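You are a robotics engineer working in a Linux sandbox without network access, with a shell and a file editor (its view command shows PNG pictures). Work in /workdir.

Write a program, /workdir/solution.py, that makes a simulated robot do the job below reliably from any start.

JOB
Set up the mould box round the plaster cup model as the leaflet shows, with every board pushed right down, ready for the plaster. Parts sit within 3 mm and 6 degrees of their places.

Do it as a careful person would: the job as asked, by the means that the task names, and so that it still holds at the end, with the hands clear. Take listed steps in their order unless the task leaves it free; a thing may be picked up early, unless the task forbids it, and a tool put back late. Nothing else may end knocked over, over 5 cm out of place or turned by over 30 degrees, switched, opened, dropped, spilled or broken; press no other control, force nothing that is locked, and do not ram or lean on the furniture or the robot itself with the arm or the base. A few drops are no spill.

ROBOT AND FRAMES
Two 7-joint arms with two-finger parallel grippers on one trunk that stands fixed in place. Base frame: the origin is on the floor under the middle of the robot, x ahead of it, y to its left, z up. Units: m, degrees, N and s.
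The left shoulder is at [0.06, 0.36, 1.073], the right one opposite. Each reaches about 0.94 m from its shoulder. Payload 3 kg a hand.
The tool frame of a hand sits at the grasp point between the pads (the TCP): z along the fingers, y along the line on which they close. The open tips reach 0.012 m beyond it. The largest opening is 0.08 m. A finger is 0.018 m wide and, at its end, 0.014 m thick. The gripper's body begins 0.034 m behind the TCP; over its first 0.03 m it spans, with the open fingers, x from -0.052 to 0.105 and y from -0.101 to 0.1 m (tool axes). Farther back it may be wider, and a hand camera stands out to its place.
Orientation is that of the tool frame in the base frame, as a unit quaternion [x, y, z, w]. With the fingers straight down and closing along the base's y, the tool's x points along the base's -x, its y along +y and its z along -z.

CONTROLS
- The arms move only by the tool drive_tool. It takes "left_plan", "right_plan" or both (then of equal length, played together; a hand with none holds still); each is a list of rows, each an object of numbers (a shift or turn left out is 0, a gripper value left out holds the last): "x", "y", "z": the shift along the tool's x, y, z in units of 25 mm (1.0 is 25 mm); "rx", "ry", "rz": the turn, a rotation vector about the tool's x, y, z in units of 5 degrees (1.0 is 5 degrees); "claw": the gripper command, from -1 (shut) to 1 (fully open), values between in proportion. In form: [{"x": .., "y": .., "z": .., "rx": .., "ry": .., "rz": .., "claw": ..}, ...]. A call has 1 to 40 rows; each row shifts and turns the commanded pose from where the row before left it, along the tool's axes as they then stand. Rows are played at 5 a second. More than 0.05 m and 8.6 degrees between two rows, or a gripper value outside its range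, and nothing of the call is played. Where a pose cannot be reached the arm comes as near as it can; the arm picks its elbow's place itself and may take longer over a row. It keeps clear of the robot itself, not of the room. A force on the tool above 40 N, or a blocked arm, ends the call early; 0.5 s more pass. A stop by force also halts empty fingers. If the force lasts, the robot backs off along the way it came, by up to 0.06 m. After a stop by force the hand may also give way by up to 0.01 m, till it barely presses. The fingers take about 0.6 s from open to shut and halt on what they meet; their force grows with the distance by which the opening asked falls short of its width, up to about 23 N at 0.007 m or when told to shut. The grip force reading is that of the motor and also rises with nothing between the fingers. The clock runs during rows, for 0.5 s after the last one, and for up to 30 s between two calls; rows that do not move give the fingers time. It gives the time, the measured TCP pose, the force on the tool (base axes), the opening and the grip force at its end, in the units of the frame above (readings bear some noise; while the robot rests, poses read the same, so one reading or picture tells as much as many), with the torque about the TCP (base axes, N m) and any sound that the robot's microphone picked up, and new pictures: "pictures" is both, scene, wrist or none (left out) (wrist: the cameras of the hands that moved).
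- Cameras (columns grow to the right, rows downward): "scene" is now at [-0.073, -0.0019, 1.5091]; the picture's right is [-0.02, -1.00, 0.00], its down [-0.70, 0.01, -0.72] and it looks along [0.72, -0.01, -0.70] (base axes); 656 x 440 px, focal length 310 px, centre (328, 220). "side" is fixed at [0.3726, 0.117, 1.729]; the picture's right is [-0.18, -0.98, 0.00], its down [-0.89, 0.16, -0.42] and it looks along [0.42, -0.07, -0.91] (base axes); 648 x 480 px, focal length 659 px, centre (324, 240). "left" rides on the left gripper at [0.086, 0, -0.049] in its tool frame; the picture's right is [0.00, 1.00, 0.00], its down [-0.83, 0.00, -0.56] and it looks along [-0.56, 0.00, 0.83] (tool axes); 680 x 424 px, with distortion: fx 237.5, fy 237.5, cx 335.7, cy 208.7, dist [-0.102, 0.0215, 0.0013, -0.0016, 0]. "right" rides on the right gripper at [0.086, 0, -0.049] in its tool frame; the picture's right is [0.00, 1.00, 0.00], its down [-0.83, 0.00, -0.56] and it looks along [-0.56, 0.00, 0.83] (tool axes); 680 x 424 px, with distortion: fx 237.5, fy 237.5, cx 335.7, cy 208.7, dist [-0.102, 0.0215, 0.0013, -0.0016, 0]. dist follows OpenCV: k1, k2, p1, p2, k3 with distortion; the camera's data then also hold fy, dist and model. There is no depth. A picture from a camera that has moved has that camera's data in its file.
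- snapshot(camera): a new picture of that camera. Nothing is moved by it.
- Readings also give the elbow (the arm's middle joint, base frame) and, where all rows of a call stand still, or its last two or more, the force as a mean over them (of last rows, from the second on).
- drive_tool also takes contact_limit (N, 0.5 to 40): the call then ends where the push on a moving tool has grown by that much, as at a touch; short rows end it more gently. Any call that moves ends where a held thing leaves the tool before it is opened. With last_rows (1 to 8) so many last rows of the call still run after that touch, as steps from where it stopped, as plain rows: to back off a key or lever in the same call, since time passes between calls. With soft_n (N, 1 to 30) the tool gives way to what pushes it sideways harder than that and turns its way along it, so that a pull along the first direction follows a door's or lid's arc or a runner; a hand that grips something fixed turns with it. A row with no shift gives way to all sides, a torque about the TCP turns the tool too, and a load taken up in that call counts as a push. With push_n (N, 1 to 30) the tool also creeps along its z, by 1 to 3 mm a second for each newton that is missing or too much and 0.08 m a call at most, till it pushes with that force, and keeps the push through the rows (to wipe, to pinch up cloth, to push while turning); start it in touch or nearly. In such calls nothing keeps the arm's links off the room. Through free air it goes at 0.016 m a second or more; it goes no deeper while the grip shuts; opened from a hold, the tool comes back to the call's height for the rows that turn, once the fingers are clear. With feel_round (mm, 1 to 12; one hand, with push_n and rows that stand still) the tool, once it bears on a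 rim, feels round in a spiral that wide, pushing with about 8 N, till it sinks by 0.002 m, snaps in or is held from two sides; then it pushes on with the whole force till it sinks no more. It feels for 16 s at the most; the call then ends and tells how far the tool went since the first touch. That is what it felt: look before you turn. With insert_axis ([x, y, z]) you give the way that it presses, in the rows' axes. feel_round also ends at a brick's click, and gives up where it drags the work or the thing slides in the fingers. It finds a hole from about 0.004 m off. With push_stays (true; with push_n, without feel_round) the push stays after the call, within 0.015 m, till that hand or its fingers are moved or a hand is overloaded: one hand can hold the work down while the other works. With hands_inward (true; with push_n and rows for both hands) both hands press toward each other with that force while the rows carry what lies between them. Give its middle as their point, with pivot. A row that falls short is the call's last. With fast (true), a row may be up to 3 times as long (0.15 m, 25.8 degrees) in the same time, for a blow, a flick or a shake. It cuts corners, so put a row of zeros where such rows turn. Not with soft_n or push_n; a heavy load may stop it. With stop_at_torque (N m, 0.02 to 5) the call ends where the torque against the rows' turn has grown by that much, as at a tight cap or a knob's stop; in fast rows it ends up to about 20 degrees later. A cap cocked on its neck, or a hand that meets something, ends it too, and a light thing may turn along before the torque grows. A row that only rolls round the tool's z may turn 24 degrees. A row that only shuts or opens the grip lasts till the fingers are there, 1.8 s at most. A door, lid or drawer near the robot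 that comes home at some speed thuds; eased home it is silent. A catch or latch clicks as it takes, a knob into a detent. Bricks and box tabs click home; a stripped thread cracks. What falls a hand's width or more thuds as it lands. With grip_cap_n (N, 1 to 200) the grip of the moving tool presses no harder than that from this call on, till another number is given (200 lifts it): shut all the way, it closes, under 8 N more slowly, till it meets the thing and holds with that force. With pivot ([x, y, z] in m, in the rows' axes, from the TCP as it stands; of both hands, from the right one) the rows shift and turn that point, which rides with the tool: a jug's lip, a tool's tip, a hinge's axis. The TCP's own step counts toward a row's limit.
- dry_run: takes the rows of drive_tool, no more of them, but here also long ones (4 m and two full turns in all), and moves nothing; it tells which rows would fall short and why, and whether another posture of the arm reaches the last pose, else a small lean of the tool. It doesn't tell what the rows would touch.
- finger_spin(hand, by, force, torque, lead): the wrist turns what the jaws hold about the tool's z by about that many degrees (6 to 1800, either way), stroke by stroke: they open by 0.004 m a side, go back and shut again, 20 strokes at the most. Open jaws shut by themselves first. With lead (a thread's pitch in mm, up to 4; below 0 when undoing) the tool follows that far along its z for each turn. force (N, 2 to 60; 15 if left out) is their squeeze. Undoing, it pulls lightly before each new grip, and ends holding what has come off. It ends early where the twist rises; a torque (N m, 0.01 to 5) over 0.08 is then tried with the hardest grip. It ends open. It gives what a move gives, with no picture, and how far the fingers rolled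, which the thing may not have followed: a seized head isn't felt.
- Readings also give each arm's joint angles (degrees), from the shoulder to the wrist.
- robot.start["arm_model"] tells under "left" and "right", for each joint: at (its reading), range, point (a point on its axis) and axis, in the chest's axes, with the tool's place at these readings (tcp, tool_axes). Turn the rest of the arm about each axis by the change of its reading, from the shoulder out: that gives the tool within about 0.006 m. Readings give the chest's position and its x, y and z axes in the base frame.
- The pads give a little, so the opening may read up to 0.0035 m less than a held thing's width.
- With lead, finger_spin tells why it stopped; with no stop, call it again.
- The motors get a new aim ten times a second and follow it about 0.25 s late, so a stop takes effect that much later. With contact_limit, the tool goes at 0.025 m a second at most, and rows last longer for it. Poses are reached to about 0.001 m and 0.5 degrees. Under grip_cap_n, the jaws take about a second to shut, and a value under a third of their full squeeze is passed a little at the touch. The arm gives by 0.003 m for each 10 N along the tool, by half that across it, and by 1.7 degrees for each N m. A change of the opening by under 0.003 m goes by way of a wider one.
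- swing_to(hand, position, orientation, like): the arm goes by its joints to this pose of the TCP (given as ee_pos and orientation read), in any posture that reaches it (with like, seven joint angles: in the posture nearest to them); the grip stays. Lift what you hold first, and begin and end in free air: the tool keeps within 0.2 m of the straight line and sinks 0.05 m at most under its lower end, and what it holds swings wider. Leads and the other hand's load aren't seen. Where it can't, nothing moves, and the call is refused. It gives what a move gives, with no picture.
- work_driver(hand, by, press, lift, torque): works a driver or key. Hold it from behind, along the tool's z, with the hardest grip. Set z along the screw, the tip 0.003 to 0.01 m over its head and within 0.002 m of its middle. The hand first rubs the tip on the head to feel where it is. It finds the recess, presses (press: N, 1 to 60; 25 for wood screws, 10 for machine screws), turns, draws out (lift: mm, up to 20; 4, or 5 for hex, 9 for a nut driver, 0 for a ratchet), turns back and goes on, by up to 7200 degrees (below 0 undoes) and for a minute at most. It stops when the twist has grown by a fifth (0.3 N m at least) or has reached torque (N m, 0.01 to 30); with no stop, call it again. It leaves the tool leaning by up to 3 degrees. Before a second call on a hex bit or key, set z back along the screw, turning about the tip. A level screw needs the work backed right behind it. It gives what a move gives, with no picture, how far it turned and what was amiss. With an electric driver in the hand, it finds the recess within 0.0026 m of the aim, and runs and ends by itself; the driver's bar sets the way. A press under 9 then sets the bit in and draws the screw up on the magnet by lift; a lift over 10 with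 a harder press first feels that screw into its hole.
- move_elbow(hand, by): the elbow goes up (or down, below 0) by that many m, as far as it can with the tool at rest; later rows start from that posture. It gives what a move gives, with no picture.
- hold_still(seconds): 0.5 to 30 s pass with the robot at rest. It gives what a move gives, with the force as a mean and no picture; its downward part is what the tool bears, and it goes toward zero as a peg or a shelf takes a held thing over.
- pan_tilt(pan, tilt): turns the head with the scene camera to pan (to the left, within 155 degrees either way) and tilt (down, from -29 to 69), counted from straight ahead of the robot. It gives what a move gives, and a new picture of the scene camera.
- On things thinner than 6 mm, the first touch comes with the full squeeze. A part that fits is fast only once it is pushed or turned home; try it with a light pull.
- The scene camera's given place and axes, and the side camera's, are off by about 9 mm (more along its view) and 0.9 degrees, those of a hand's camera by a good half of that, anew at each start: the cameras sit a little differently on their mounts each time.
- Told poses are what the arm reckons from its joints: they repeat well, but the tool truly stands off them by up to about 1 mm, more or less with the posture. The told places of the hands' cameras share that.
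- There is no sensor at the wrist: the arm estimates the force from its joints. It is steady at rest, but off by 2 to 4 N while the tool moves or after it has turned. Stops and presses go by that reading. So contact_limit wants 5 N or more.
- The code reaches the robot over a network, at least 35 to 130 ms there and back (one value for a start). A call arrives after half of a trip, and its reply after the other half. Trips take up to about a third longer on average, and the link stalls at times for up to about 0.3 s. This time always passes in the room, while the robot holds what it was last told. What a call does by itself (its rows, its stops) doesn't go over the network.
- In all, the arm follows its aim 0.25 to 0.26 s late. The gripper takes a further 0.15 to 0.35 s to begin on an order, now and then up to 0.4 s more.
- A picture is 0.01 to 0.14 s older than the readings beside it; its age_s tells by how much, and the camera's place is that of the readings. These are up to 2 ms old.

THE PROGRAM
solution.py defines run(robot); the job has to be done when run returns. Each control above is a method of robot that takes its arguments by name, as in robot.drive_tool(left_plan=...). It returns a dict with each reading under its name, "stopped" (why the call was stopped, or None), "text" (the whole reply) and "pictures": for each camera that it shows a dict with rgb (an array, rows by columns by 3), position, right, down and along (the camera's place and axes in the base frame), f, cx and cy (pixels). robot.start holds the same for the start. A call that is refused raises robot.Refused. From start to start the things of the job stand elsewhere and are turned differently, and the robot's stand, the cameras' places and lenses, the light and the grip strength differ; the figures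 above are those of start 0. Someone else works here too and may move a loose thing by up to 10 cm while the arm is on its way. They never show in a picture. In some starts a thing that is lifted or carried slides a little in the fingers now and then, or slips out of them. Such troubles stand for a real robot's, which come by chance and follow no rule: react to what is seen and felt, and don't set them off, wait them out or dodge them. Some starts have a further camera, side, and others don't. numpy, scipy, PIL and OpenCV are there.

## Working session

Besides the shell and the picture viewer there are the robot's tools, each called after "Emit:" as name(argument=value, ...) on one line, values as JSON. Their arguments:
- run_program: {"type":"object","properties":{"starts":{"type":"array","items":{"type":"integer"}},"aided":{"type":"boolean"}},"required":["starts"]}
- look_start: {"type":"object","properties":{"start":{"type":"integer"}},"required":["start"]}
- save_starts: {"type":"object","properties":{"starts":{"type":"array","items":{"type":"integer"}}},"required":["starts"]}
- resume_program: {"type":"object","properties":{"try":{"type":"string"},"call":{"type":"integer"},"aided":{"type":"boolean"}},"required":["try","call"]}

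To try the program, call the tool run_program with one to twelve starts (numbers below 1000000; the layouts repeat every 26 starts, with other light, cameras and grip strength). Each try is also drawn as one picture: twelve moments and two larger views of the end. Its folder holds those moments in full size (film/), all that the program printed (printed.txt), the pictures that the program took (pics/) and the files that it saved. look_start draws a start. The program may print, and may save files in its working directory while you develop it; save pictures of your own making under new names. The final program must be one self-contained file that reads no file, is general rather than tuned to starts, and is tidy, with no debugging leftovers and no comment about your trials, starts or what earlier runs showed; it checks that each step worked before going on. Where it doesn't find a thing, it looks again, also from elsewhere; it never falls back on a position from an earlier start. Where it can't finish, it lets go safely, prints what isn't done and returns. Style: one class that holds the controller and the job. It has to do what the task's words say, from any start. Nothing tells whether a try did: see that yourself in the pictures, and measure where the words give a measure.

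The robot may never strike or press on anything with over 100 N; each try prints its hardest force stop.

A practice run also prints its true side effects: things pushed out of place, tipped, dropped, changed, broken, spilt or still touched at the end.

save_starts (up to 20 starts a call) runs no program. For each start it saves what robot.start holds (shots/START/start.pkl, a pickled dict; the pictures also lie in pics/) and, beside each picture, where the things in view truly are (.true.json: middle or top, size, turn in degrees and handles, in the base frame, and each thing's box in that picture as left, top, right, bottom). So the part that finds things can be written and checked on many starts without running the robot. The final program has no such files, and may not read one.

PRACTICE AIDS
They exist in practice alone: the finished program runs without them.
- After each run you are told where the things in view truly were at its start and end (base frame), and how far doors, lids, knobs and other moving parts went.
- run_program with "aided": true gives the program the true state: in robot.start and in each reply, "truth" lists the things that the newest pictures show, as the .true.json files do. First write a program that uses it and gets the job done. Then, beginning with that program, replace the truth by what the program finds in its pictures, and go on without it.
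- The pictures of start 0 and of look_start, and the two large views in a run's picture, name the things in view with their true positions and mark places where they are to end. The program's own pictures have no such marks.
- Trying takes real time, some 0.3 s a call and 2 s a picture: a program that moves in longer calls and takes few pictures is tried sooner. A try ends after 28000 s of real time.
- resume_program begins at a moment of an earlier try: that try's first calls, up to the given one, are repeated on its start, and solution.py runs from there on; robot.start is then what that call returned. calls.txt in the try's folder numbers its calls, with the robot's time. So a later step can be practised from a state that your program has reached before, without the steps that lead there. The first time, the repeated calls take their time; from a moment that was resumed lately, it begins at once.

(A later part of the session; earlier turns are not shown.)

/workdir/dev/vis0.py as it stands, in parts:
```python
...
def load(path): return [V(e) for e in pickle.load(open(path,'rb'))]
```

View /tmp/a.png

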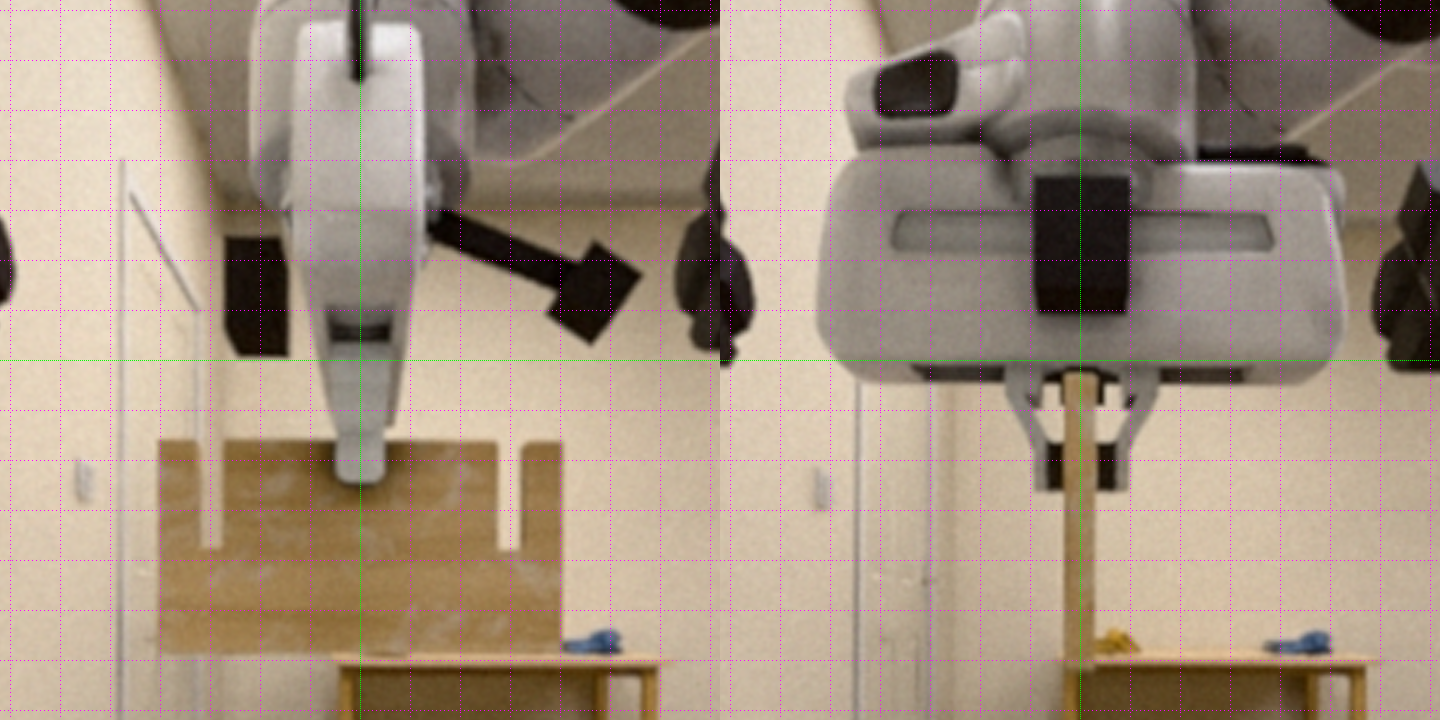

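```bash
cd /workdir
mkdir -p src; cat > src/a_head.py <<'E'
"""Set up the mould box round the plaster cup model, in the leaflet's order.

Lengths are in metres and angles in degrees. A pose is a 4 x 4 matrix in the base frame.
A part's own frame has its origin in the middle of its underside, with z up.
"""
from itertools import combinations, product
from types import SimpleNamespace as Record

import cv2
import numpy as np
from scipy.ndimage import distance_transform_edt, gaussian_filter, map_coordinates
from scipy.optimize import least_squares
from scipy.spatial.transform import Rotation

TABLE = 0.74
PLATE_HALF, PLATE_THICK = 0.09, 0.024
PLATE_TOP = TABLE + PLATE_THICK
GROOVE_AT, GROOVE_WIDTH, GROOVE_HALF, GROOVE_DEPTH = 0.0595, 0.0097, 0.0803, 0.008
PIN_AT, PIN_HEIGHT = 0.0375, 0.008
SPINDLE_RADIUS, SPINDLE_HEIGHT = 0.006, 0.034
BOARD_HALF, BOARD_THICK, BEVEL = 0.08, 0.009, 0.0007
RACK_FLOOR, RACK_HEIGHT, RACK_PITCH = 0.006, 0.022, 0.037
LEAFLET_LEAN, LEAFLET_HEIGHT = 25.0, 0.27

# Round parts: (radius, height) of their outline from the bottom up.
ROUND = {
    'key': [(0.0093, 0.0), (0.0093, 0.009), (0.0084, 0.0118), (0.0066, 0.0140), (0.0036, 0.0156), (0.001, 0.016)],
    'collar': [(0.0293, 0.0), (0.0293, 0.0112), (0.0285, 0.012)],
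    'cup': [(0.027, 0.0), (0.0268, 0.012), (0.0255, 0.024), (0.0225, 0.036), (0.0175, 0.045)],
    'ring': [(0.0148, 0.0), (0.0148, 0.0092), (0.014, 0.010)],
}
CUP_PIN = [(0.004, 0.045), (0.004, 0.051), (0.003, 0.052)]
# Boards: height, and their cuts as (place along the board, depth); a depth below 0 is cut from below.
BOARD = {
    'pale': (0.085, [(-GROOVE_AT, 0.0425), (GROOVE_AT, 0.0425)]),
    'dark': (0.085, [(-GROOVE_AT, -0.0425), (0.0, 0.008), (GROOVE_AT, -0.0425)]),
    'bar': (0.034, [(-GROOVE_AT, -0.004), (GROOVE_AT, -0.004)]),
}

HANDS = ('left', 'right')
WRIST_BACK, WRIST_OFFSET, ARM_LENGTH = 0.207, 0.088, 0.719
TURN_MIDDLE, TURN_RANGE = {'left': -45.0, 'right': 45.0}, 150.0
OPEN = 0.08
HIGH = 1.05


def pose(place=(0.0, 0.0, 0.0), yaw=0.0, pitch=0.0):
    """A frame at this place, turned about the vertical and then about its own y."""
    cy, sy, cp, sp = np.cos(np.radians(yaw)), np.sin(np.radians(yaw)), np.cos(np.radians(pitch)), np.sin(np.radians(pitch))
    return np.array([[cy * cp, -sy, cy * sp, place[0]], [sy * cp, cy, sy * sp, place[1]],
                     [-sp, 0.0, cp, place[2]], [0.0, 0.0, 0.0, 1.0]])


def hand_pose(place, yaw=0.0, tilt=0.0):
    """Fingers down, the camera looking toward yaw; a tilt above 0 leans the fingertips that way."""
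    return pose(place, yaw, 180.0 - tilt)


def rigid(place, matrix):
    out = np.eye(4)
    out[:3, :3], out[:3, 3] = matrix, place
    return out


def nudge(step):
    """The frame for a shift (first three numbers) and a rotation vector (last three)."""
    return rigid(step[:3], Rotation.from_rotvec(step[3:]).as_matrix())


def inverse(frame):
    return rigid(-frame[:3, :3].T @ frame[:3, 3], frame[:3, :3].T)


def apply(frame, points):
    return np.asarray(points) @ frame[:3, :3].T + frame[:3, 3]


def shifted(frame, shift):
    return rigid(frame[:3, 3] + shift, frame[:3, :3])


def raised(frame, height):
    return shifted(frame, (0.0, 0.0, height))


def yaw_of(frame):
    return np.degrees(np.arctan2(-frame[0, 1], frame[1, 1]))


def wrap(angle, period=360.0):
    return (angle + period / 2) % period - period / 2


def heading(angle):
    return np.array([np.cos(np.radians(angle)), np.sin(np.radians(angle)), 0.0])


def unit(vectors):
    return vectors / np.maximum(np.linalg.norm(vectors, axis=-1, keepdims=True), 1e-12)


def ramp(value, zero, one):
    return np.clip((value - zero) / (one - zero), 0.0, 1.0)


def corners(low, high):
    return np.array(list(product(*zip(low, high))))


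def finger_boxes(opening):
    """Both fingers as boxes (low corner, high corner) in the tool frame."""
    half = opening / 2
    steps = [(0.0092, 0.0, 0.0145, -0.008, 0.012), (0.0095, 0.006, 0.020, -0.018, -0.008),
             (0.0105, 0.003, 0.027, -0.036, -0.018)]
    boxes = []
    for wide, inner, outer, top, tip in steps:
        boxes.append(((-wide, half + inner, top), (wide, half + outer, tip)))
        boxes.append(((-wide, -half - outer, top), (wide, -half - inner, tip)))
    return boxes


def body_boxes():
    """The gripper's body, its camera and the wrist as boxes in the tool frame."""
    return [((-0.022, -0.102, -0.06), (0.022, 0.102, -0.034)), ((-0.033, -0.104, -0.13), (0.033, 0.104, -0.06)),
            ((-0.054, -0.02, -0.10), (-0.02, 0.02, -0.04)), ((0.072, -0.018, -0.09), (0.113, 0.018, -0.055)),
            ((0.083, -0.018, -0.06), (0.10, 0.018, -0.043)), ((0.03, -0.01, -0.10), (0.08, 0.01, -0.062)),
            ((-0.06, -0.09, -0.28), (0.06, 0.09, -0.11))]


def part_boxes(kind):
    """A part as boxes in its own frame."""
    if kind in ROUND:
        rings = ROUND[kind] + (CUP_PIN if kind == 'cup' else [])
        return [((-r, -r, z0), (r, r, z1)) for (r, z0), (_, z1) in zip(rings, rings[1:]) if z1 > z0]
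    height, cuts = BOARD[kind]
    spans, start = [], -BOARD_HALF
    for at, depth in cuts:
        spans.append((start, at - GROOVE_WIDTH / 2, 0.0, height))
        start = at + GROOVE_WIDTH / 2
        spans.append((at - GROOVE_WIDTH / 2, start, max(0.0, -depth), height - max(0.0, depth)))
    spans.append((start, BOARD_HALF, 0.0, height))
    return [((x0, -BOARD_THICK / 2, z0), (x1, BOARD_THICK / 2, z1)) for x0, x1, z0, z1 in spans]


def hidden(eye, points, solids, margin):
    """Which points lie behind one of the solids, each a frame with its boxes."""
    out = np.zeros(len(points), bool)
    for frame, boxes in solids:
        back = inverse(frame)
        start = apply(back, eye)
        way = apply(back, points) - start
        way[np.abs(way) < 1e-9] = 1e-9
        for low, high in boxes:
            a, b = (np.array(low) - margin - start) / way, (np.array(high) + margin - start) / way
            enter, leave = np.minimum(a, b).max(1), np.maximum(a, b).min(1)
            out |= (enter < leave) & (enter < 1.0) & (leave > 0.0)
    return out


def plate_edges(eye):
    """Points on the edges of the plate's top, their direction, and the side that looks brighter."""
    rows = []
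    beside = np.r_[np.linspace(-0.05, 0.05, 26), -0.077, -0.073, -0.069, 0.069, 0.073, 0.077]
    for quarter in range(4):
        turn = pose((0.0, 0.0, PLATE_THICK), 90.0 * quarter)
        edge = [(GROOVE_AT + side * GROOVE_WIDTH / 2, y, side) for side in (-1, 1) for y in beside]
        edge += [(GROOVE_HALF, side * GROOVE_AT + y, 1) for side in (-1, 1) for y in (-0.002, 0.0, 0.002)]
        if eye @ turn[:3, 0] < PLATE_HALF:
            edge += [(PLATE_HALF, y, 1) for y in np.linspace(-0.085, 0.085, 30)]
        edge = np.array(edge)
        rows.append((apply(turn, edge * (1, 1, 0)), np.tile(turn[:3, 1], (len(edge), 1)), edge[:, 2:] * turn[:3, 0]))
    return [np.vstack(column) for column in zip(*rows)]


def round_edges(rings, eye, count=48):
    """Points on the outline of a round body as seen from the eye, their direction, and the way out."""
    angle = np.linspace(0, 2 * np.pi, 90, endpoint=False)
    skin = np.vstack([np.c_[r * np.cos(angle), r * np.sin(angle), np.full(len(angle), z)] for r, z in rings])
    along = unit(skin.mean(0) - eye)
    across = unit(np.cross(along, (0.31, 0.53, 0.79)))
    flat = (skin - eye) @ np.c_[across, np.cross(along, across)] / ((skin - eye) @ along)[:, None]
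    order = cv2.convexHull((flat * 1000).astype(np.float32), returnPoints=False)[:, 0]
    order = np.r_[order, order[0]]
    run = np.r_[0, np.cumsum(np.linalg.norm(np.diff(flat[order], axis=0), axis=1))]
    at = (np.arange(count) + 0.5) / count * run[-1]
    points = np.stack([np.interp(at, run, skin[order, axis]) for axis in range(3)], 1)
    tangents = unit(np.diff(skin[order], axis=0))[np.searchsorted(run, at) - 1]
    return points, tangents, points - skin.mean(0)


def board_edges(kind, eye):
    """Points on the outline of a board as seen from the eye, their direction, and the way out."""
    height, cuts = BOARD[kind]
    x, y, z = np.eye(3)
    half = GROOVE_WIDTH / 2
    rims = [(side * BOARD_HALF * x, side * BOARD_HALF * x + height * z, side * x) for side in (-1, 1)]
    knees = []
    for level, up in ((height, 1), (0.0, -1)):
        mine = [(at, abs(depth)) for at, depth in cuts if depth * up > 0]
        stops = [-BOARD_HALF] + [at + side * half for at, _ in mine for side in (-1, 1)] + [BOARD_HALF]
        for a, b in zip(stops[::2], stops[1::2]):
            rims.append((a * x + level * z, b * x + level * z, up * z))
            knees += [(a * x + level * z, -x, up * z), (b * x + level * z, x, up * z)]
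        for (at, depth), side in product(mine, (-1, 1)):
            mouth = (at + side * half) * x + level * z
            rims.append((mouth, mouth - up * depth * z, -side * x))
    edges = [(a + side * BOARD_THICK / 2 * y, b + side * BOARD_THICK / 2 * y, face, side * y)
             for a, b, face in rims for side in (-1, 1)]
    edges += [(knee - BOARD_THICK / 2 * y, knee + BOARD_THICK / 2 * y, first, second) for knee, first, second in knees]
    rows = []
    for a, b, first, second in edges:
        if ((eye - a) @ first > 0) == ((eye - a) @ second > 0):
            continue
        length = np.linalg.norm(b - a)
        count = max(5, int(length / 0.004))
        spare = min(0.0025, length / 3)
        points = a + np.linspace(spare, length - spare, count)[:, None] * unit(b - a)
        out = unit(np.cross(b - a, points - eye))
        out *= np.sign(out @ (first + second))[:, None]
        rows.append((points + BEVEL * (out - first - second), np.tile(unit(b - a), (count, 1)), out))
    return [np.vstack(column) for column in zip(*rows)]

E
cat > src/b_motion.py <<'E'

class MouldBox:
    """The controller of the two arms, and the job."""

    def __init__(self, robot):
        self.robot = robot
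        self.reading = dict(robot.start)
        chest = rigid(robot.start['chest position'], np.array(robot.start['chest axes']).T)
        self.shoulder = {hand: apply(chest, robot.start['arm_model'][hand]['point'][1]) for hand in HANDS}
        self.aim = {hand: self.tool(hand) for hand in HANDS}
        self.told_mount = {hand: inverse(self.tool(hand)) @ self.told_camera(robot.start['pictures'][hand])
                           for hand in HANDS}
        self.mount = dict(self.told_mount)
        self.white = {}
        self.plate = None
        self.leaflet = None
        self.parts = []
        self.views = []

    # ------------------------------------------------------------------ moving

    def call(self, control, **arguments):
        reply = getattr(self.robot, control)(**arguments)
        self.reading.update(reply)
        return reply

    def tool(self, hand):
        """The measured pose of a hand."""
        return rigid(self.reading[hand + '_ee_pos'], Rotation.from_quat(self.reading[hand + '_orientation']).as_matrix())

    def opening(self, hand):
        return self.reading[hand + '_opening']

    def force(self, hand):
        return np.array(self.reading[hand + '_ft_force'])

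    def azimuth(self, hand, place):
        return np.degrees(np.arctan2(place[1] - self.shoulder[hand][1], place[0] - self.shoulder[hand][0]))

    def wrist_turn(self, hand, frame):
        """The hand's yaw counted from the way the arm points, on the side to which the wrist can turn."""
        return wrap(yaw_of(frame) - self.azimuth(hand, frame[:3, 3]) - TURN_MIDDLE[hand]) + TURN_MIDDLE[hand]

    def slack(self, hand, frame):
        """How far the arm is from being stretched at this pose."""
        way = frame[:3, 3] - WRIST_BACK * frame[:3, 2] - self.shoulder[hand]
        along = way @ frame[:3, 2]
        return ARM_LENGTH - np.hypot(along, np.sqrt(max(way @ way - along ** 2, 0.0)) - WRIST_OFFSET)

    def between(self, hand, start, goal, step=0.04, turn=8.0):
        """The poses of a straight move, which turns the way round that the wrist allows."""
        yaws = [self.wrist_turn(hand, end) + self.azimuth(hand, end[:3, 3]) for end in (start, goal)]
        leans = [pose(yaw=-yaw)[:3, :3] @ end[:3, :3] for yaw, end in zip(yaws, (start, goal))]
        lean = Rotation.from_matrix(leans[0].T @ leans[1]).as_rotvec()
        shift = goal[:3, 3] - start[:3, 3]
        angle = abs(yaws[1] - yaws[0]) + np.degrees(np.linalg.norm(lean))
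        count = int(np.ceil(max(np.linalg.norm(shift) / step, angle / turn, 1.0)))
        return [pose(start[:3, 3] + t * shift, yaws[0] + t * (yaws[1] - yaws[0]))
                @ rigid((0, 0, 0), leans[0] @ Rotation.from_rotvec(t * lean).as_matrix())
                for t in np.arange(1, count + 1) / count]

    @staticmethod
    def rows(start, path):
        out = []
        for here, there in zip([start] + path, path):
            step = inverse(here) @ there
            turn = Rotation.from_matrix(step[:3, :3]).as_rotvec(degrees=True)
            out.append(dict(zip(('x', 'y', 'z', 'rx', 'ry', 'rz'), map(float, np.r_[step[:3, 3] / 0.025, turn / 5.0]))))
        return out

    def move(self, hand, *goals, step=0.04, turn=8.0, rest=1, opening=None, **options):
        """Go through these poses. Returns why the move was stopped, or None."""
        path = []
        for goal in goals:
            path += self.between(hand, path[-1] if path else self.aim[hand], goal, step, turn)
        path += [goals[-1]] * rest
        rows = self.rows(self.aim[hand], path)
        if opening is not None:
            rows[0]['claw'] = float(np.clip(2 * opening / OPEN - 1, -1, 1))
        for first in range(0, len(rows), 40):
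            stopped = self.call('drive_tool', **{hand + '_plan': rows[first:first + 40]}, **options)['stopped']
            if stopped:
                self.aim[hand] = self.tool(hand)
                return stopped
        self.aim[hand] = goals[-1]
        return None

    def miss(self, hand, goal):
        """What the hand lacks to be at the goal: shift, and turn in degrees, in base axes."""
        tool = self.tool(hand)
        return goal[:3, 3] - tool[:3, 3], Rotation.from_matrix(goal[:3, :3] @ tool[:3, :3].T).as_rotvec(degrees=True)

    def settle(self, hand, goal, near=0.0006, square=0.35, tries=4):
        """In free air, take out what is left of the error, on those axes where it is over a step's half."""
        for _ in range(tries):
            shift, turn = self.miss(hand, goal)
            shift, turn = shift * (np.abs(shift) > near), turn * (np.abs(turn) > square)
            if not (shift.any() or turn.any()):
                break
            self.aim[hand] = rigid(goal[:3, 3] - shift, Rotation.from_rotvec(-turn, degrees=True).as_matrix() @ goal[:3, :3])
            self.move(hand, goal)

    def go(self, hand, *goals, **options):
        """A move through free air. Returns whether the hand has arrived."""
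        if self.move(hand, *goals, **options):
            return False
        self.settle(hand, goals[-1], near=0.002, square=1.0, tries=2)
        shift, turn = self.miss(hand, goals[-1])
        return np.linalg.norm(shift) < 0.005 and np.linalg.norm(turn) < 2.5

    def set_fingers(self, hand, opening):
        self.call('drive_tool', **{hand + '_plan': [{'claw': float(np.clip(2 * opening / OPEN - 1, -1, 1))}]})

    def within_reach(self, hand, frame, spare=0.025):
        """This pose, drawn in toward the shoulder as far as is needed."""
        while self.slack(hand, frame) < spare:
            frame = shifted(frame, -0.005 * heading(self.azimuth(hand, frame[:3, 3])))
        return frame

    def park(self, hand):
        """Take a hand up and back to its own side."""
        side = np.sign(self.shoulder[hand][1])
        home = hand_pose(np.r_[self.shoulder[hand][:2] + (0.36, 0.02 * side), HIGH + 0.02])
        here = self.aim[hand]
        if np.linalg.norm(here[:3, 3] - home[:3, 3]) > 0.01:
            self.go(hand, self.within_reach(hand, raised(here, max(0.0, HIGH - here[2, 3])), 0.005), home, step=0.048)
E
cat > src/c_vision.py <<'E'

    # ------------------------------------------------------------------ cameras

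    @staticmethod
    def told_camera(picture):
        axes = Rotation.from_matrix(np.c_[picture['right'], picture['down'], picture['along']]).as_matrix()
        return rigid(picture['position'], axes)

    def make_view(self, camera, picture):
        view = Record(camera=camera, rgb=picture['rgb'], told=self.told_camera(picture),
                      focal=np.array([picture['f'], picture.get('fy', picture['f'])]),
                      centre=np.array([picture['cx'], picture['cy']]),
                      dist=np.array(picture.get('dist', np.zeros(5)), float), tool=None)
        if camera in HANDS:
            view.tool, view.opening = self.tool(camera), self.opening(camera)
        return view

    def look(self, camera):
        return self.make_view(camera, self.call('snapshot', camera=camera)['pictures'][camera])

    def camera_pose(self, view):
        return view.told if view.tool is None else view.tool @ self.mount[view.camera]

    def eye(self, view):
        return self.camera_pose(view)[:3, 3]

    def project(self, view, points, camera=None):
        """Pixels of base-frame points; what is behind or far beside the camera lands outside the picture."""
        local = apply(inverse(self.camera_pose(view) if camera is None else camera), points)
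        depth = np.maximum(local[..., 2], 1e-6)
        x, y = np.clip(local[..., 0] / depth, -3, 3), np.clip(local[..., 1] / depth, -3, 3)
        k1, k2, p1, p2, k3 = view.dist
        r2 = x * x + y * y
        gain = 1 + r2 * (k1 + r2 * (k2 + r2 * k3))
        bent = np.stack([x * gain + 2 * p1 * x * y + p2 * (r2 + 2 * x * x),
                         y * gain + p1 * (r2 + 2 * y * y) + 2 * p2 * x * y], -1)
        return bent * view.focal + view.centre

    def rays(self, view, pixels):
        """Unit directions in the base frame through these pixels."""
        lens = np.array([[view.focal[0], 0, view.centre[0]], [0, view.focal[1], view.centre[1]], [0, 0, 1]])
        flat = cv2.undistortPointsIter(np.array(pixels, float).reshape(-1, 1, 2), lens, view.dist, None, None,
                                       (cv2.TERM_CRITERIA_COUNT, 30, 0))[:, 0]
        return unit(np.c_[flat, np.ones(len(flat))]) @ self.camera_pose(view)[:3, :3].T

    def clear_pixels(self, view):
        """1 where the picture shows the room, 0 where it shows the hand's own fingers."""
        mask = np.ones(view.rgb.shape[:2], np.float32)
        if view.tool is not None:
            for low, high in finger_boxes(view.opening):
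                pixels = self.project(view, apply(view.tool, corners(np.array(low) - 0.003, np.array(high) + 0.003)))
                cv2.fillConvexPoly(mask, cv2.convexHull(pixels.round().astype(np.int32)), 0.0)
        return mask

    @staticmethod
    def grid(middle, half, cell, height):
        """Points of a level square, as rows along y and columns along x."""
        steps = np.arange(-round(half / cell), round(half / cell) + 1) * cell
        x, y = np.meshgrid(middle[0] + steps, middle[1] + steps)
        return np.stack([x, y, np.full_like(x, height)], -1)

    def sample(self, view, points, *images):
        """The images' values where these gridded points appear; 0 outside the picture."""
        pixels = self.project(view, points).astype(np.float32)
        return [cv2.remap(image, pixels[..., 0], pixels[..., 1], cv2.INTER_LINEAR) for image in images]

    def measure_white(self, view, middle):
        """The table's colour in this camera, against which the others are judged."""
        pixels, = self.sample(view, self.grid(middle, 0.2, 0.005, TABLE), view.rgb.astype(np.float32))
        pixels = pixels[pixels.sum(-1) > 0]
        bright = pixels[pixels.min(1) > 0.75 * np.percentile(pixels.min(1), 90)]
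        return np.median(bright, axis=0)

    def colour(self, view, name):
        """How much each pixel looks like the named material, from 0 to 1."""
        rgb = cv2.GaussianBlur(view.rgb.astype(np.float32), (0, 0), 0.7) / self.white[view.camera].astype(np.float32)
        red, green, blue = np.moveaxis(np.log(rgb + 0.04), -1, 0)
        warm, cool, light = red - green, blue - green, rgb.max(-1)
        if name == 'plate':
            return ramp(warm, -0.08, -0.18) * ramp(cool, 0.22, 0.12) * ramp(cool, -0.35, -0.25)
        raise KeyError(name)

    # ------------------------------------------------------------------ fitting models to pictures

    def find_edges(self, view, edges, solids, reach, material):
        """Look across each model edge for the picture's edge: (which were found, their pixels, their normals).

        With a material image, the edge is the one at which that material ends; without, one that gets brighter.
        """
        points, tangents, outward = edges
        pixels = self.project(view, points)
        along = unit(self.project(view, points + 1e-4 * tangents) - pixels)
        normal = np.c_[along[:, 1], -along[:, 0]]
        normal *= np.sign(((self.project(view, points + 1e-4 * unit(outward)) - pixels) * normal).sum(1))[:, None]
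        steps = np.arange(-reach - 2.0, reach + 2.01, 0.5)
        spots = pixels[:, None, None] + steps[:, None, None] * normal[:, None, None] \
            + np.array([-1.0, 0.0, 1.0])[:, None] * along[:, None, None]

        def across(image):
            return map_coordinates(image, (spots[..., 1], spots[..., 0]), order=1, mode='nearest').mean(2)

        smooth = cv2.GaussianBlur(view.rgb.astype(np.float32), (0, 0), 0.8)
        profile = np.stack([across(smooth[..., channel]) for channel in range(3)], -1)
        slope = (profile[:, 2:] - profile[:, :-2]) / (profile.mean((1, 2))[:, None, None] + 20.0)
        slope = gaussian_filter(slope, (0, 1.0, 0), mode='nearest')[:, 3:-3]
        if material is None:
            strength = slope.mean(-1)
            score = np.sqrt(np.maximum(strength, 0.0))
        else:
            strength = np.linalg.norm(slope, axis=-1) / np.sqrt(3)
            match = across(material)
            score = np.sqrt(strength) * match[:, :-8] * (1.0 - 0.7 * match[:, 8:])
        steps = steps[4:-4]
        peak = (strength[:, 1:-1] >= strength[:, 2:]) & (strength[:, 1:-1] > strength[:, :-2])
        score = score[:, 1:-1] * peak * (1.0 - 0.5 * (steps[1:-1] / reach) ** 2)
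        each, best = np.arange(len(points)), score.argmax(1) + 1
        before, top, after = (strength[each, best + side] for side in (-1, 0, 1))
        offset = steps[best] + 0.25 * (before - after) / np.minimum(before - 2 * top + after, -1e-9)
        size = np.array(view.rgb.shape[1::-1])
        fingers = [(view.tool, finger_boxes(view.opening))]
        seen = ((pixels > 4) & (pixels < size - 5)).all(1) & ~hidden(self.eye(view), points, fingers + solids, 0.001)
        return seen, seen & (score.max(1) > 0.08) & (top > 0.012), pixels + offset[:, None] * normal, normal

    def fit(self, views, place, shapes, spread, reaches, solids=(), mounts=None):
        """Fit a model to the pictures.

        place(numbers) is the model's pose, and mounts(numbers) the camera's pose on the hand if that is sought too.
        Each shape is a function of the eye that gives edges, with the material inside them.
        spread tells how far the numbers may be from 0. Returns them, and the share of the edges in view that fit.
        """
        spread = np.array(spread)
        numbers = np.zeros(len(spread))
        materials = {(id(view), name): name and self.colour(view, name) for view in views for _, name in shapes}
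        for reach in reaches:
            frame, found, in_view = place(numbers), [], 0
            for view, (shape, name) in product(views, shapes):
                points, tangents, outward = shape(apply(inverse(frame), self.eye(view)))
                edges = apply(frame, points), tangents @ frame[:3, :3].T, outward @ frame[:3, :3].T
                seen, good, pixels, normal = self.find_edges(view, edges, list(solids), reach, materials[id(view), name])
                found.append((view, points[good], pixels[good], normal[good]))
                in_view += seen.sum()

            def errors(scaled):
                frame = place(scaled * spread)
                mount = mounts and mounts(scaled * spread)
                return np.concatenate([
                    ((self.project(view, apply(frame, points), None if mount is None else view.tool @ mount) - pixels)
                     * normal).sum(1) for view, points, pixels, normal in found])

            scale = max(0.5, reach / 5)

            def softened(scaled):
                error = errors(scaled) / scale
                return np.r_[np.sign(error) * np.sqrt(np.log1p(error ** 2)), scaled]

            numbers = least_squares(softened, numbers / spread, max_nfev=25, diff_step=None).x * spread
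            if mounts:
                self.mount[views[0].camera] = mounts(numbers)
        close = int((np.abs(errors(numbers / spread)) < 1.0).sum())
        return Record(numbers=numbers, frame=place(numbers), count=close, share=close / max(in_view, 1))

    # ------------------------------------------------------------------ the plate

    def spot_plate(self, view):
        """Where a green square of the plate's size lies on the table in a far view, or None."""
        cell, middle = 0.006, np.array([0.65, 0.0, TABLE])
        points = self.grid(middle, 0.7, cell, PLATE_TOP)
        self.white[view.camera] = np.median(view.rgb[view.rgb.min(-1) > np.percentile(view.rgb.min(-1), 80)], axis=0)
        green, = self.sample(view, points, self.colour(view, 'plate'))
        best = (0.35, None)
        for yaw in range(0, 90, 10):
            far = np.abs(apply(pose(yaw=-yaw), self.grid((0, 0), 0.18, cell, 0.0))).max(-1)
            inside, around = far < PLATE_HALF, (far > PLATE_HALF + 0.015) & (far < PLATE_HALF + 0.045)
            score = cv2.filter2D(green, -1, (inside / inside.sum() - around / around.sum()).astype(np.float32))
            if score.max() > best[0]:
                best = (score.max(), pose(points.reshape(-1, 3)[score.argmax()] - (0, 0, PLATE_THICK), yaw))
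        return best[1]

    def search_plate(self, view, guess, span, yaws, lifts=(0.0,)):
        """The pose near the guess at which the plate's edges best meet those of the picture."""
        cell = 0.001
        green = self.colour(view, 'plate')
        shade = np.log(cv2.GaussianBlur(view.rgb[..., 1].astype(np.float32), (0, 0), 0.7) + 15.0)
        near_green = cv2.dilate(cv2.GaussianBlur(green, (0, 0), 1.0), np.ones((5, 5))) * self.clear_pixels(view)
        points, _, outward = plate_edges(apply(inverse(guess), self.eye(view)))
        seen = ~hidden(self.eye(view), apply(guess, points), self.solids(on_plate=True), 0.001)
        best = (-np.inf, guess)
        for lift in lifts:
            level = self.grid(guess[:3, 3], span + 0.13, cell, guess[2, 3] + PLATE_THICK + lift)
            flat, weight = self.sample(view, level, shade, near_green)
            slopes = np.gradient(cv2.GaussianBlur(flat, (0, 0), 1.0))[::-1]
            damp = cv2.erode(weight, np.ones((2, 2))) / (np.hypot(*slopes) + 0.04)
            slopes = [cv2.GaussianBlur(slope * damp, (0, 0), 1.0) for slope in slopes]
            for yaw in yaws:
                turn = pose(yaw=yaw_of(guess) + yaw)
                column, row = (apply(turn, points[seen])[:, :2] / cell + 130).round().astype(int).T
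                score = 0.0
                for slope, lean in zip(slopes, apply(turn, outward[seen]).T):
                    kernel = np.zeros((261, 261), np.float32)
                    np.add.at(kernel, (row, column), lean)
                    score = score + cv2.matchTemplate(slope, kernel, cv2.TM_CCORR)
                if score.max() > best[0]:
                    row, column = np.unravel_index(score.argmax(), score.shape)
                    best = (score.max(), shifted(turn, level[row + 130, column + 130] - (0, 0, PLATE_THICK)))
        return best[1]

    def fit_plate(self, view, guess, sink=0.001):
        return self.fit([view], lambda n: shifted(guess, n[:3]) @ pose(yaw=n[3]), [(plate_edges, None)],
                        (0.01, 0.01, sink, 3.0), (4, 2.5, 2), self.solids(on_plate=True))

    def solids(self, on_plate=False):
        return []

    def calibrate(self, views):
        """Find how a hand's camera truly sits, from its views of the plate."""
        hand = views[0].camera
        told, start = self.told_mount[hand], self.plate
        sightings = []
        for view in views:
            self.mount[hand] = told
            rough = self.search_plate(view, start, 0.03, np.arange(-3, 3.1, 1.5), np.arange(-0.015, 0.016, 0.005))
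            fit = self.fit([view], lambda n: rough @ nudge(n), [(plate_edges, None)],
                           (0.01, 0.01, 0.01, 0.02, 0.02, 0.05), (5, 3, 2), self.solids(on_plate=True))
            if fit.share > 0.5 and fit.count > 80:
                sightings.append((view, inverse(view.tool @ told) @ fit.frame))
        if len(sightings) < 3:
            return False
        marks = corners((-0.07, -0.07, PLATE_THICK), (0.07, 0.07, PLATE_THICK))

        def plate(n):
            return shifted(pose((*start[:2, 3], TABLE), yaw_of(start) + n[3]), n[:3])

        def errors(n):
            gaps = [apply(view.tool @ told @ nudge(n[4:]) @ seen, marks) - apply(plate(n), marks) for view, seen in sightings]
            return np.r_[np.ravel(gaps) / 0.001, n[2] / 0.0005, n[4:] / 0.01]

        first = least_squares(errors, np.zeros(10), loss='soft_l1', x_scale=0.01).x
        self.mount[hand] = told @ nudge(first[4:])
        fit = self.fit([view for view, _ in sightings], lambda n: plate(np.r_[first[:2] + n[:2], n[2], first[3] + n[3]]),
                       [(plate_edges, None)], (0.01, 0.01, 0.0001, 3.0) + (0.01,) * 6, (4, 2.5, 2),
                       self.solids(on_plate=True), mounts=lambda n: told @ nudge(first[4:] + n[4:]))
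        self.plate = fit.frame
        self.last_fit = fit
        return fit.share > 0.6
E
cat > dev/survey1.py <<'E'

import pickle
def run(robot):
    m = MouldBox(robot)
    log = dict(start={k: v for k, v in robot.start.items()}, views=[])
    v = m.make_view('scene', robot.start['pictures']['scene'])
    m.plate = m.spot_plate(v)
    c = m.plate[:3, 3]
    print('plate', c, yaw_of(m.plate))
    def shot(h, goal, tag):
        goal = m.within_reach(h, goal)
        ok = m.go(h, goal, rest=2)
        v = m.look(h); v.tag = tag; log['views'].append(v)
        if not ok: print(h, tag, 'not reached', m.miss(h, goal))
    for h, o, s in (('left', 'right', 1), ('right', 'left', -1)):
        m.park(o)
        here = m.aim[h]; m.go(h, raised(here, max(0, HIGH - here[2, 3])))
        for dx, dy, yaw in ((-0.14, 0.18, 0), (-0.04, 0.14, -15), (-0.2, 0.0, 0), (-0.08, -0.03, -10)):
            shot(h, hand_pose((c[0] + dx, c[1] + s * dy, 1.03), s * yaw), 'high')
        a = m.azimuth(h, c)
        for z, yaw, tilt in ((0.93, 0, 0), (0.88, 60, 0), (0.88, -60, 0), (0.87, 0, 18), (0.90, 0, -12)):
            shot(h, hand_pose((c[0], c[1], z), a + yaw + 20 * s, tilt), 'low')
    m.park('right')
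    log['views'].append(m.look('scene'))
    pickle.dump(log, open('log.pkl', 'wb'))
E
cat src/*.py dev/survey1.py > solution.py
cat > /tmp/c.py <<'E'
import pickle,json,sys
sys.path.insert(0,'.')
from solution import *
for s in range(26):
    st=pickle.load(open(f'shots/{s}/start.pkl','rb'))
    m=MouldBox(Record(start=st)); p=m.spot_plate(m.make_view('scene',st['pictures']['scene']))
    t=[t for t in json.load(open(f'shots/{s}/pics/000_side.true.json'))['things'] if t['name']=='casting plate'][0]
    print(s,None if p is None else (((p[:2,3]-t['centre'][:2])*1000).round(),wrap(yaw_of(p)-t['yaw'],90).round()),end='; ')
E
python /tmp/c.py
```

```text
0 (array([-6.,  1.]), np.float64(1.0)); 1 (array([-38.,  17.]), np.float64(1.0)); 2 (array([-20.,  21.]), np.float64(-5.0)); 3 (array([-58., -17.]), np.float64(-4.0)); 4 (array([-37.,  16.]), np.float64(-6.0)); 5 (array([-18.,  -8.]), np.float64(-2.0)); 6 (array([-18.,   5.]), np.float64(1.0)); 7 (array([ 5., 12.]), np.float64(5.0)); 8 (array([21.,  3.]), np.float64(-6.0)); 9 (array([-40.,   3.]), np.float64(-7.0)); 10 (array([-12.,   7.]), np.float64(-1.0)); 11 (array([ 4., 14.]), np.float64(-5.0)); 12 (array([-14., -10.]), np.float64(-1.0)); 13 (array([-43.,  -5.]), np.float64(-5.0)); 14 (array([24., -3.]), np.float64(0.0)); 15 (array([-15.,   0.]), np.float64(-5.0)); 16 (array([-28.,  13.]), np.float64(-7.0)); 17 (array([24.,  0.]), np.float64(0.0)); 18 (array([ 18., -16.]), np.float64(-1.0)); 19 (array([-48.,  -9.]), np.float64(-8.0)); 20 (array([-51.,  12.]), np.float64(4.0)); 21 (array([-36., -10.]), np.float64(-3.0)); 22 (array([ 2., -3.]), np.float64(-7.0)); 23 (array([-8.,  2.]), np.float64(5.0)); 24 (array([33.,  7.]), np.float64(-2.0)); 25 (array([-31.,  -6.]), np.float64(-10.0)); 
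```

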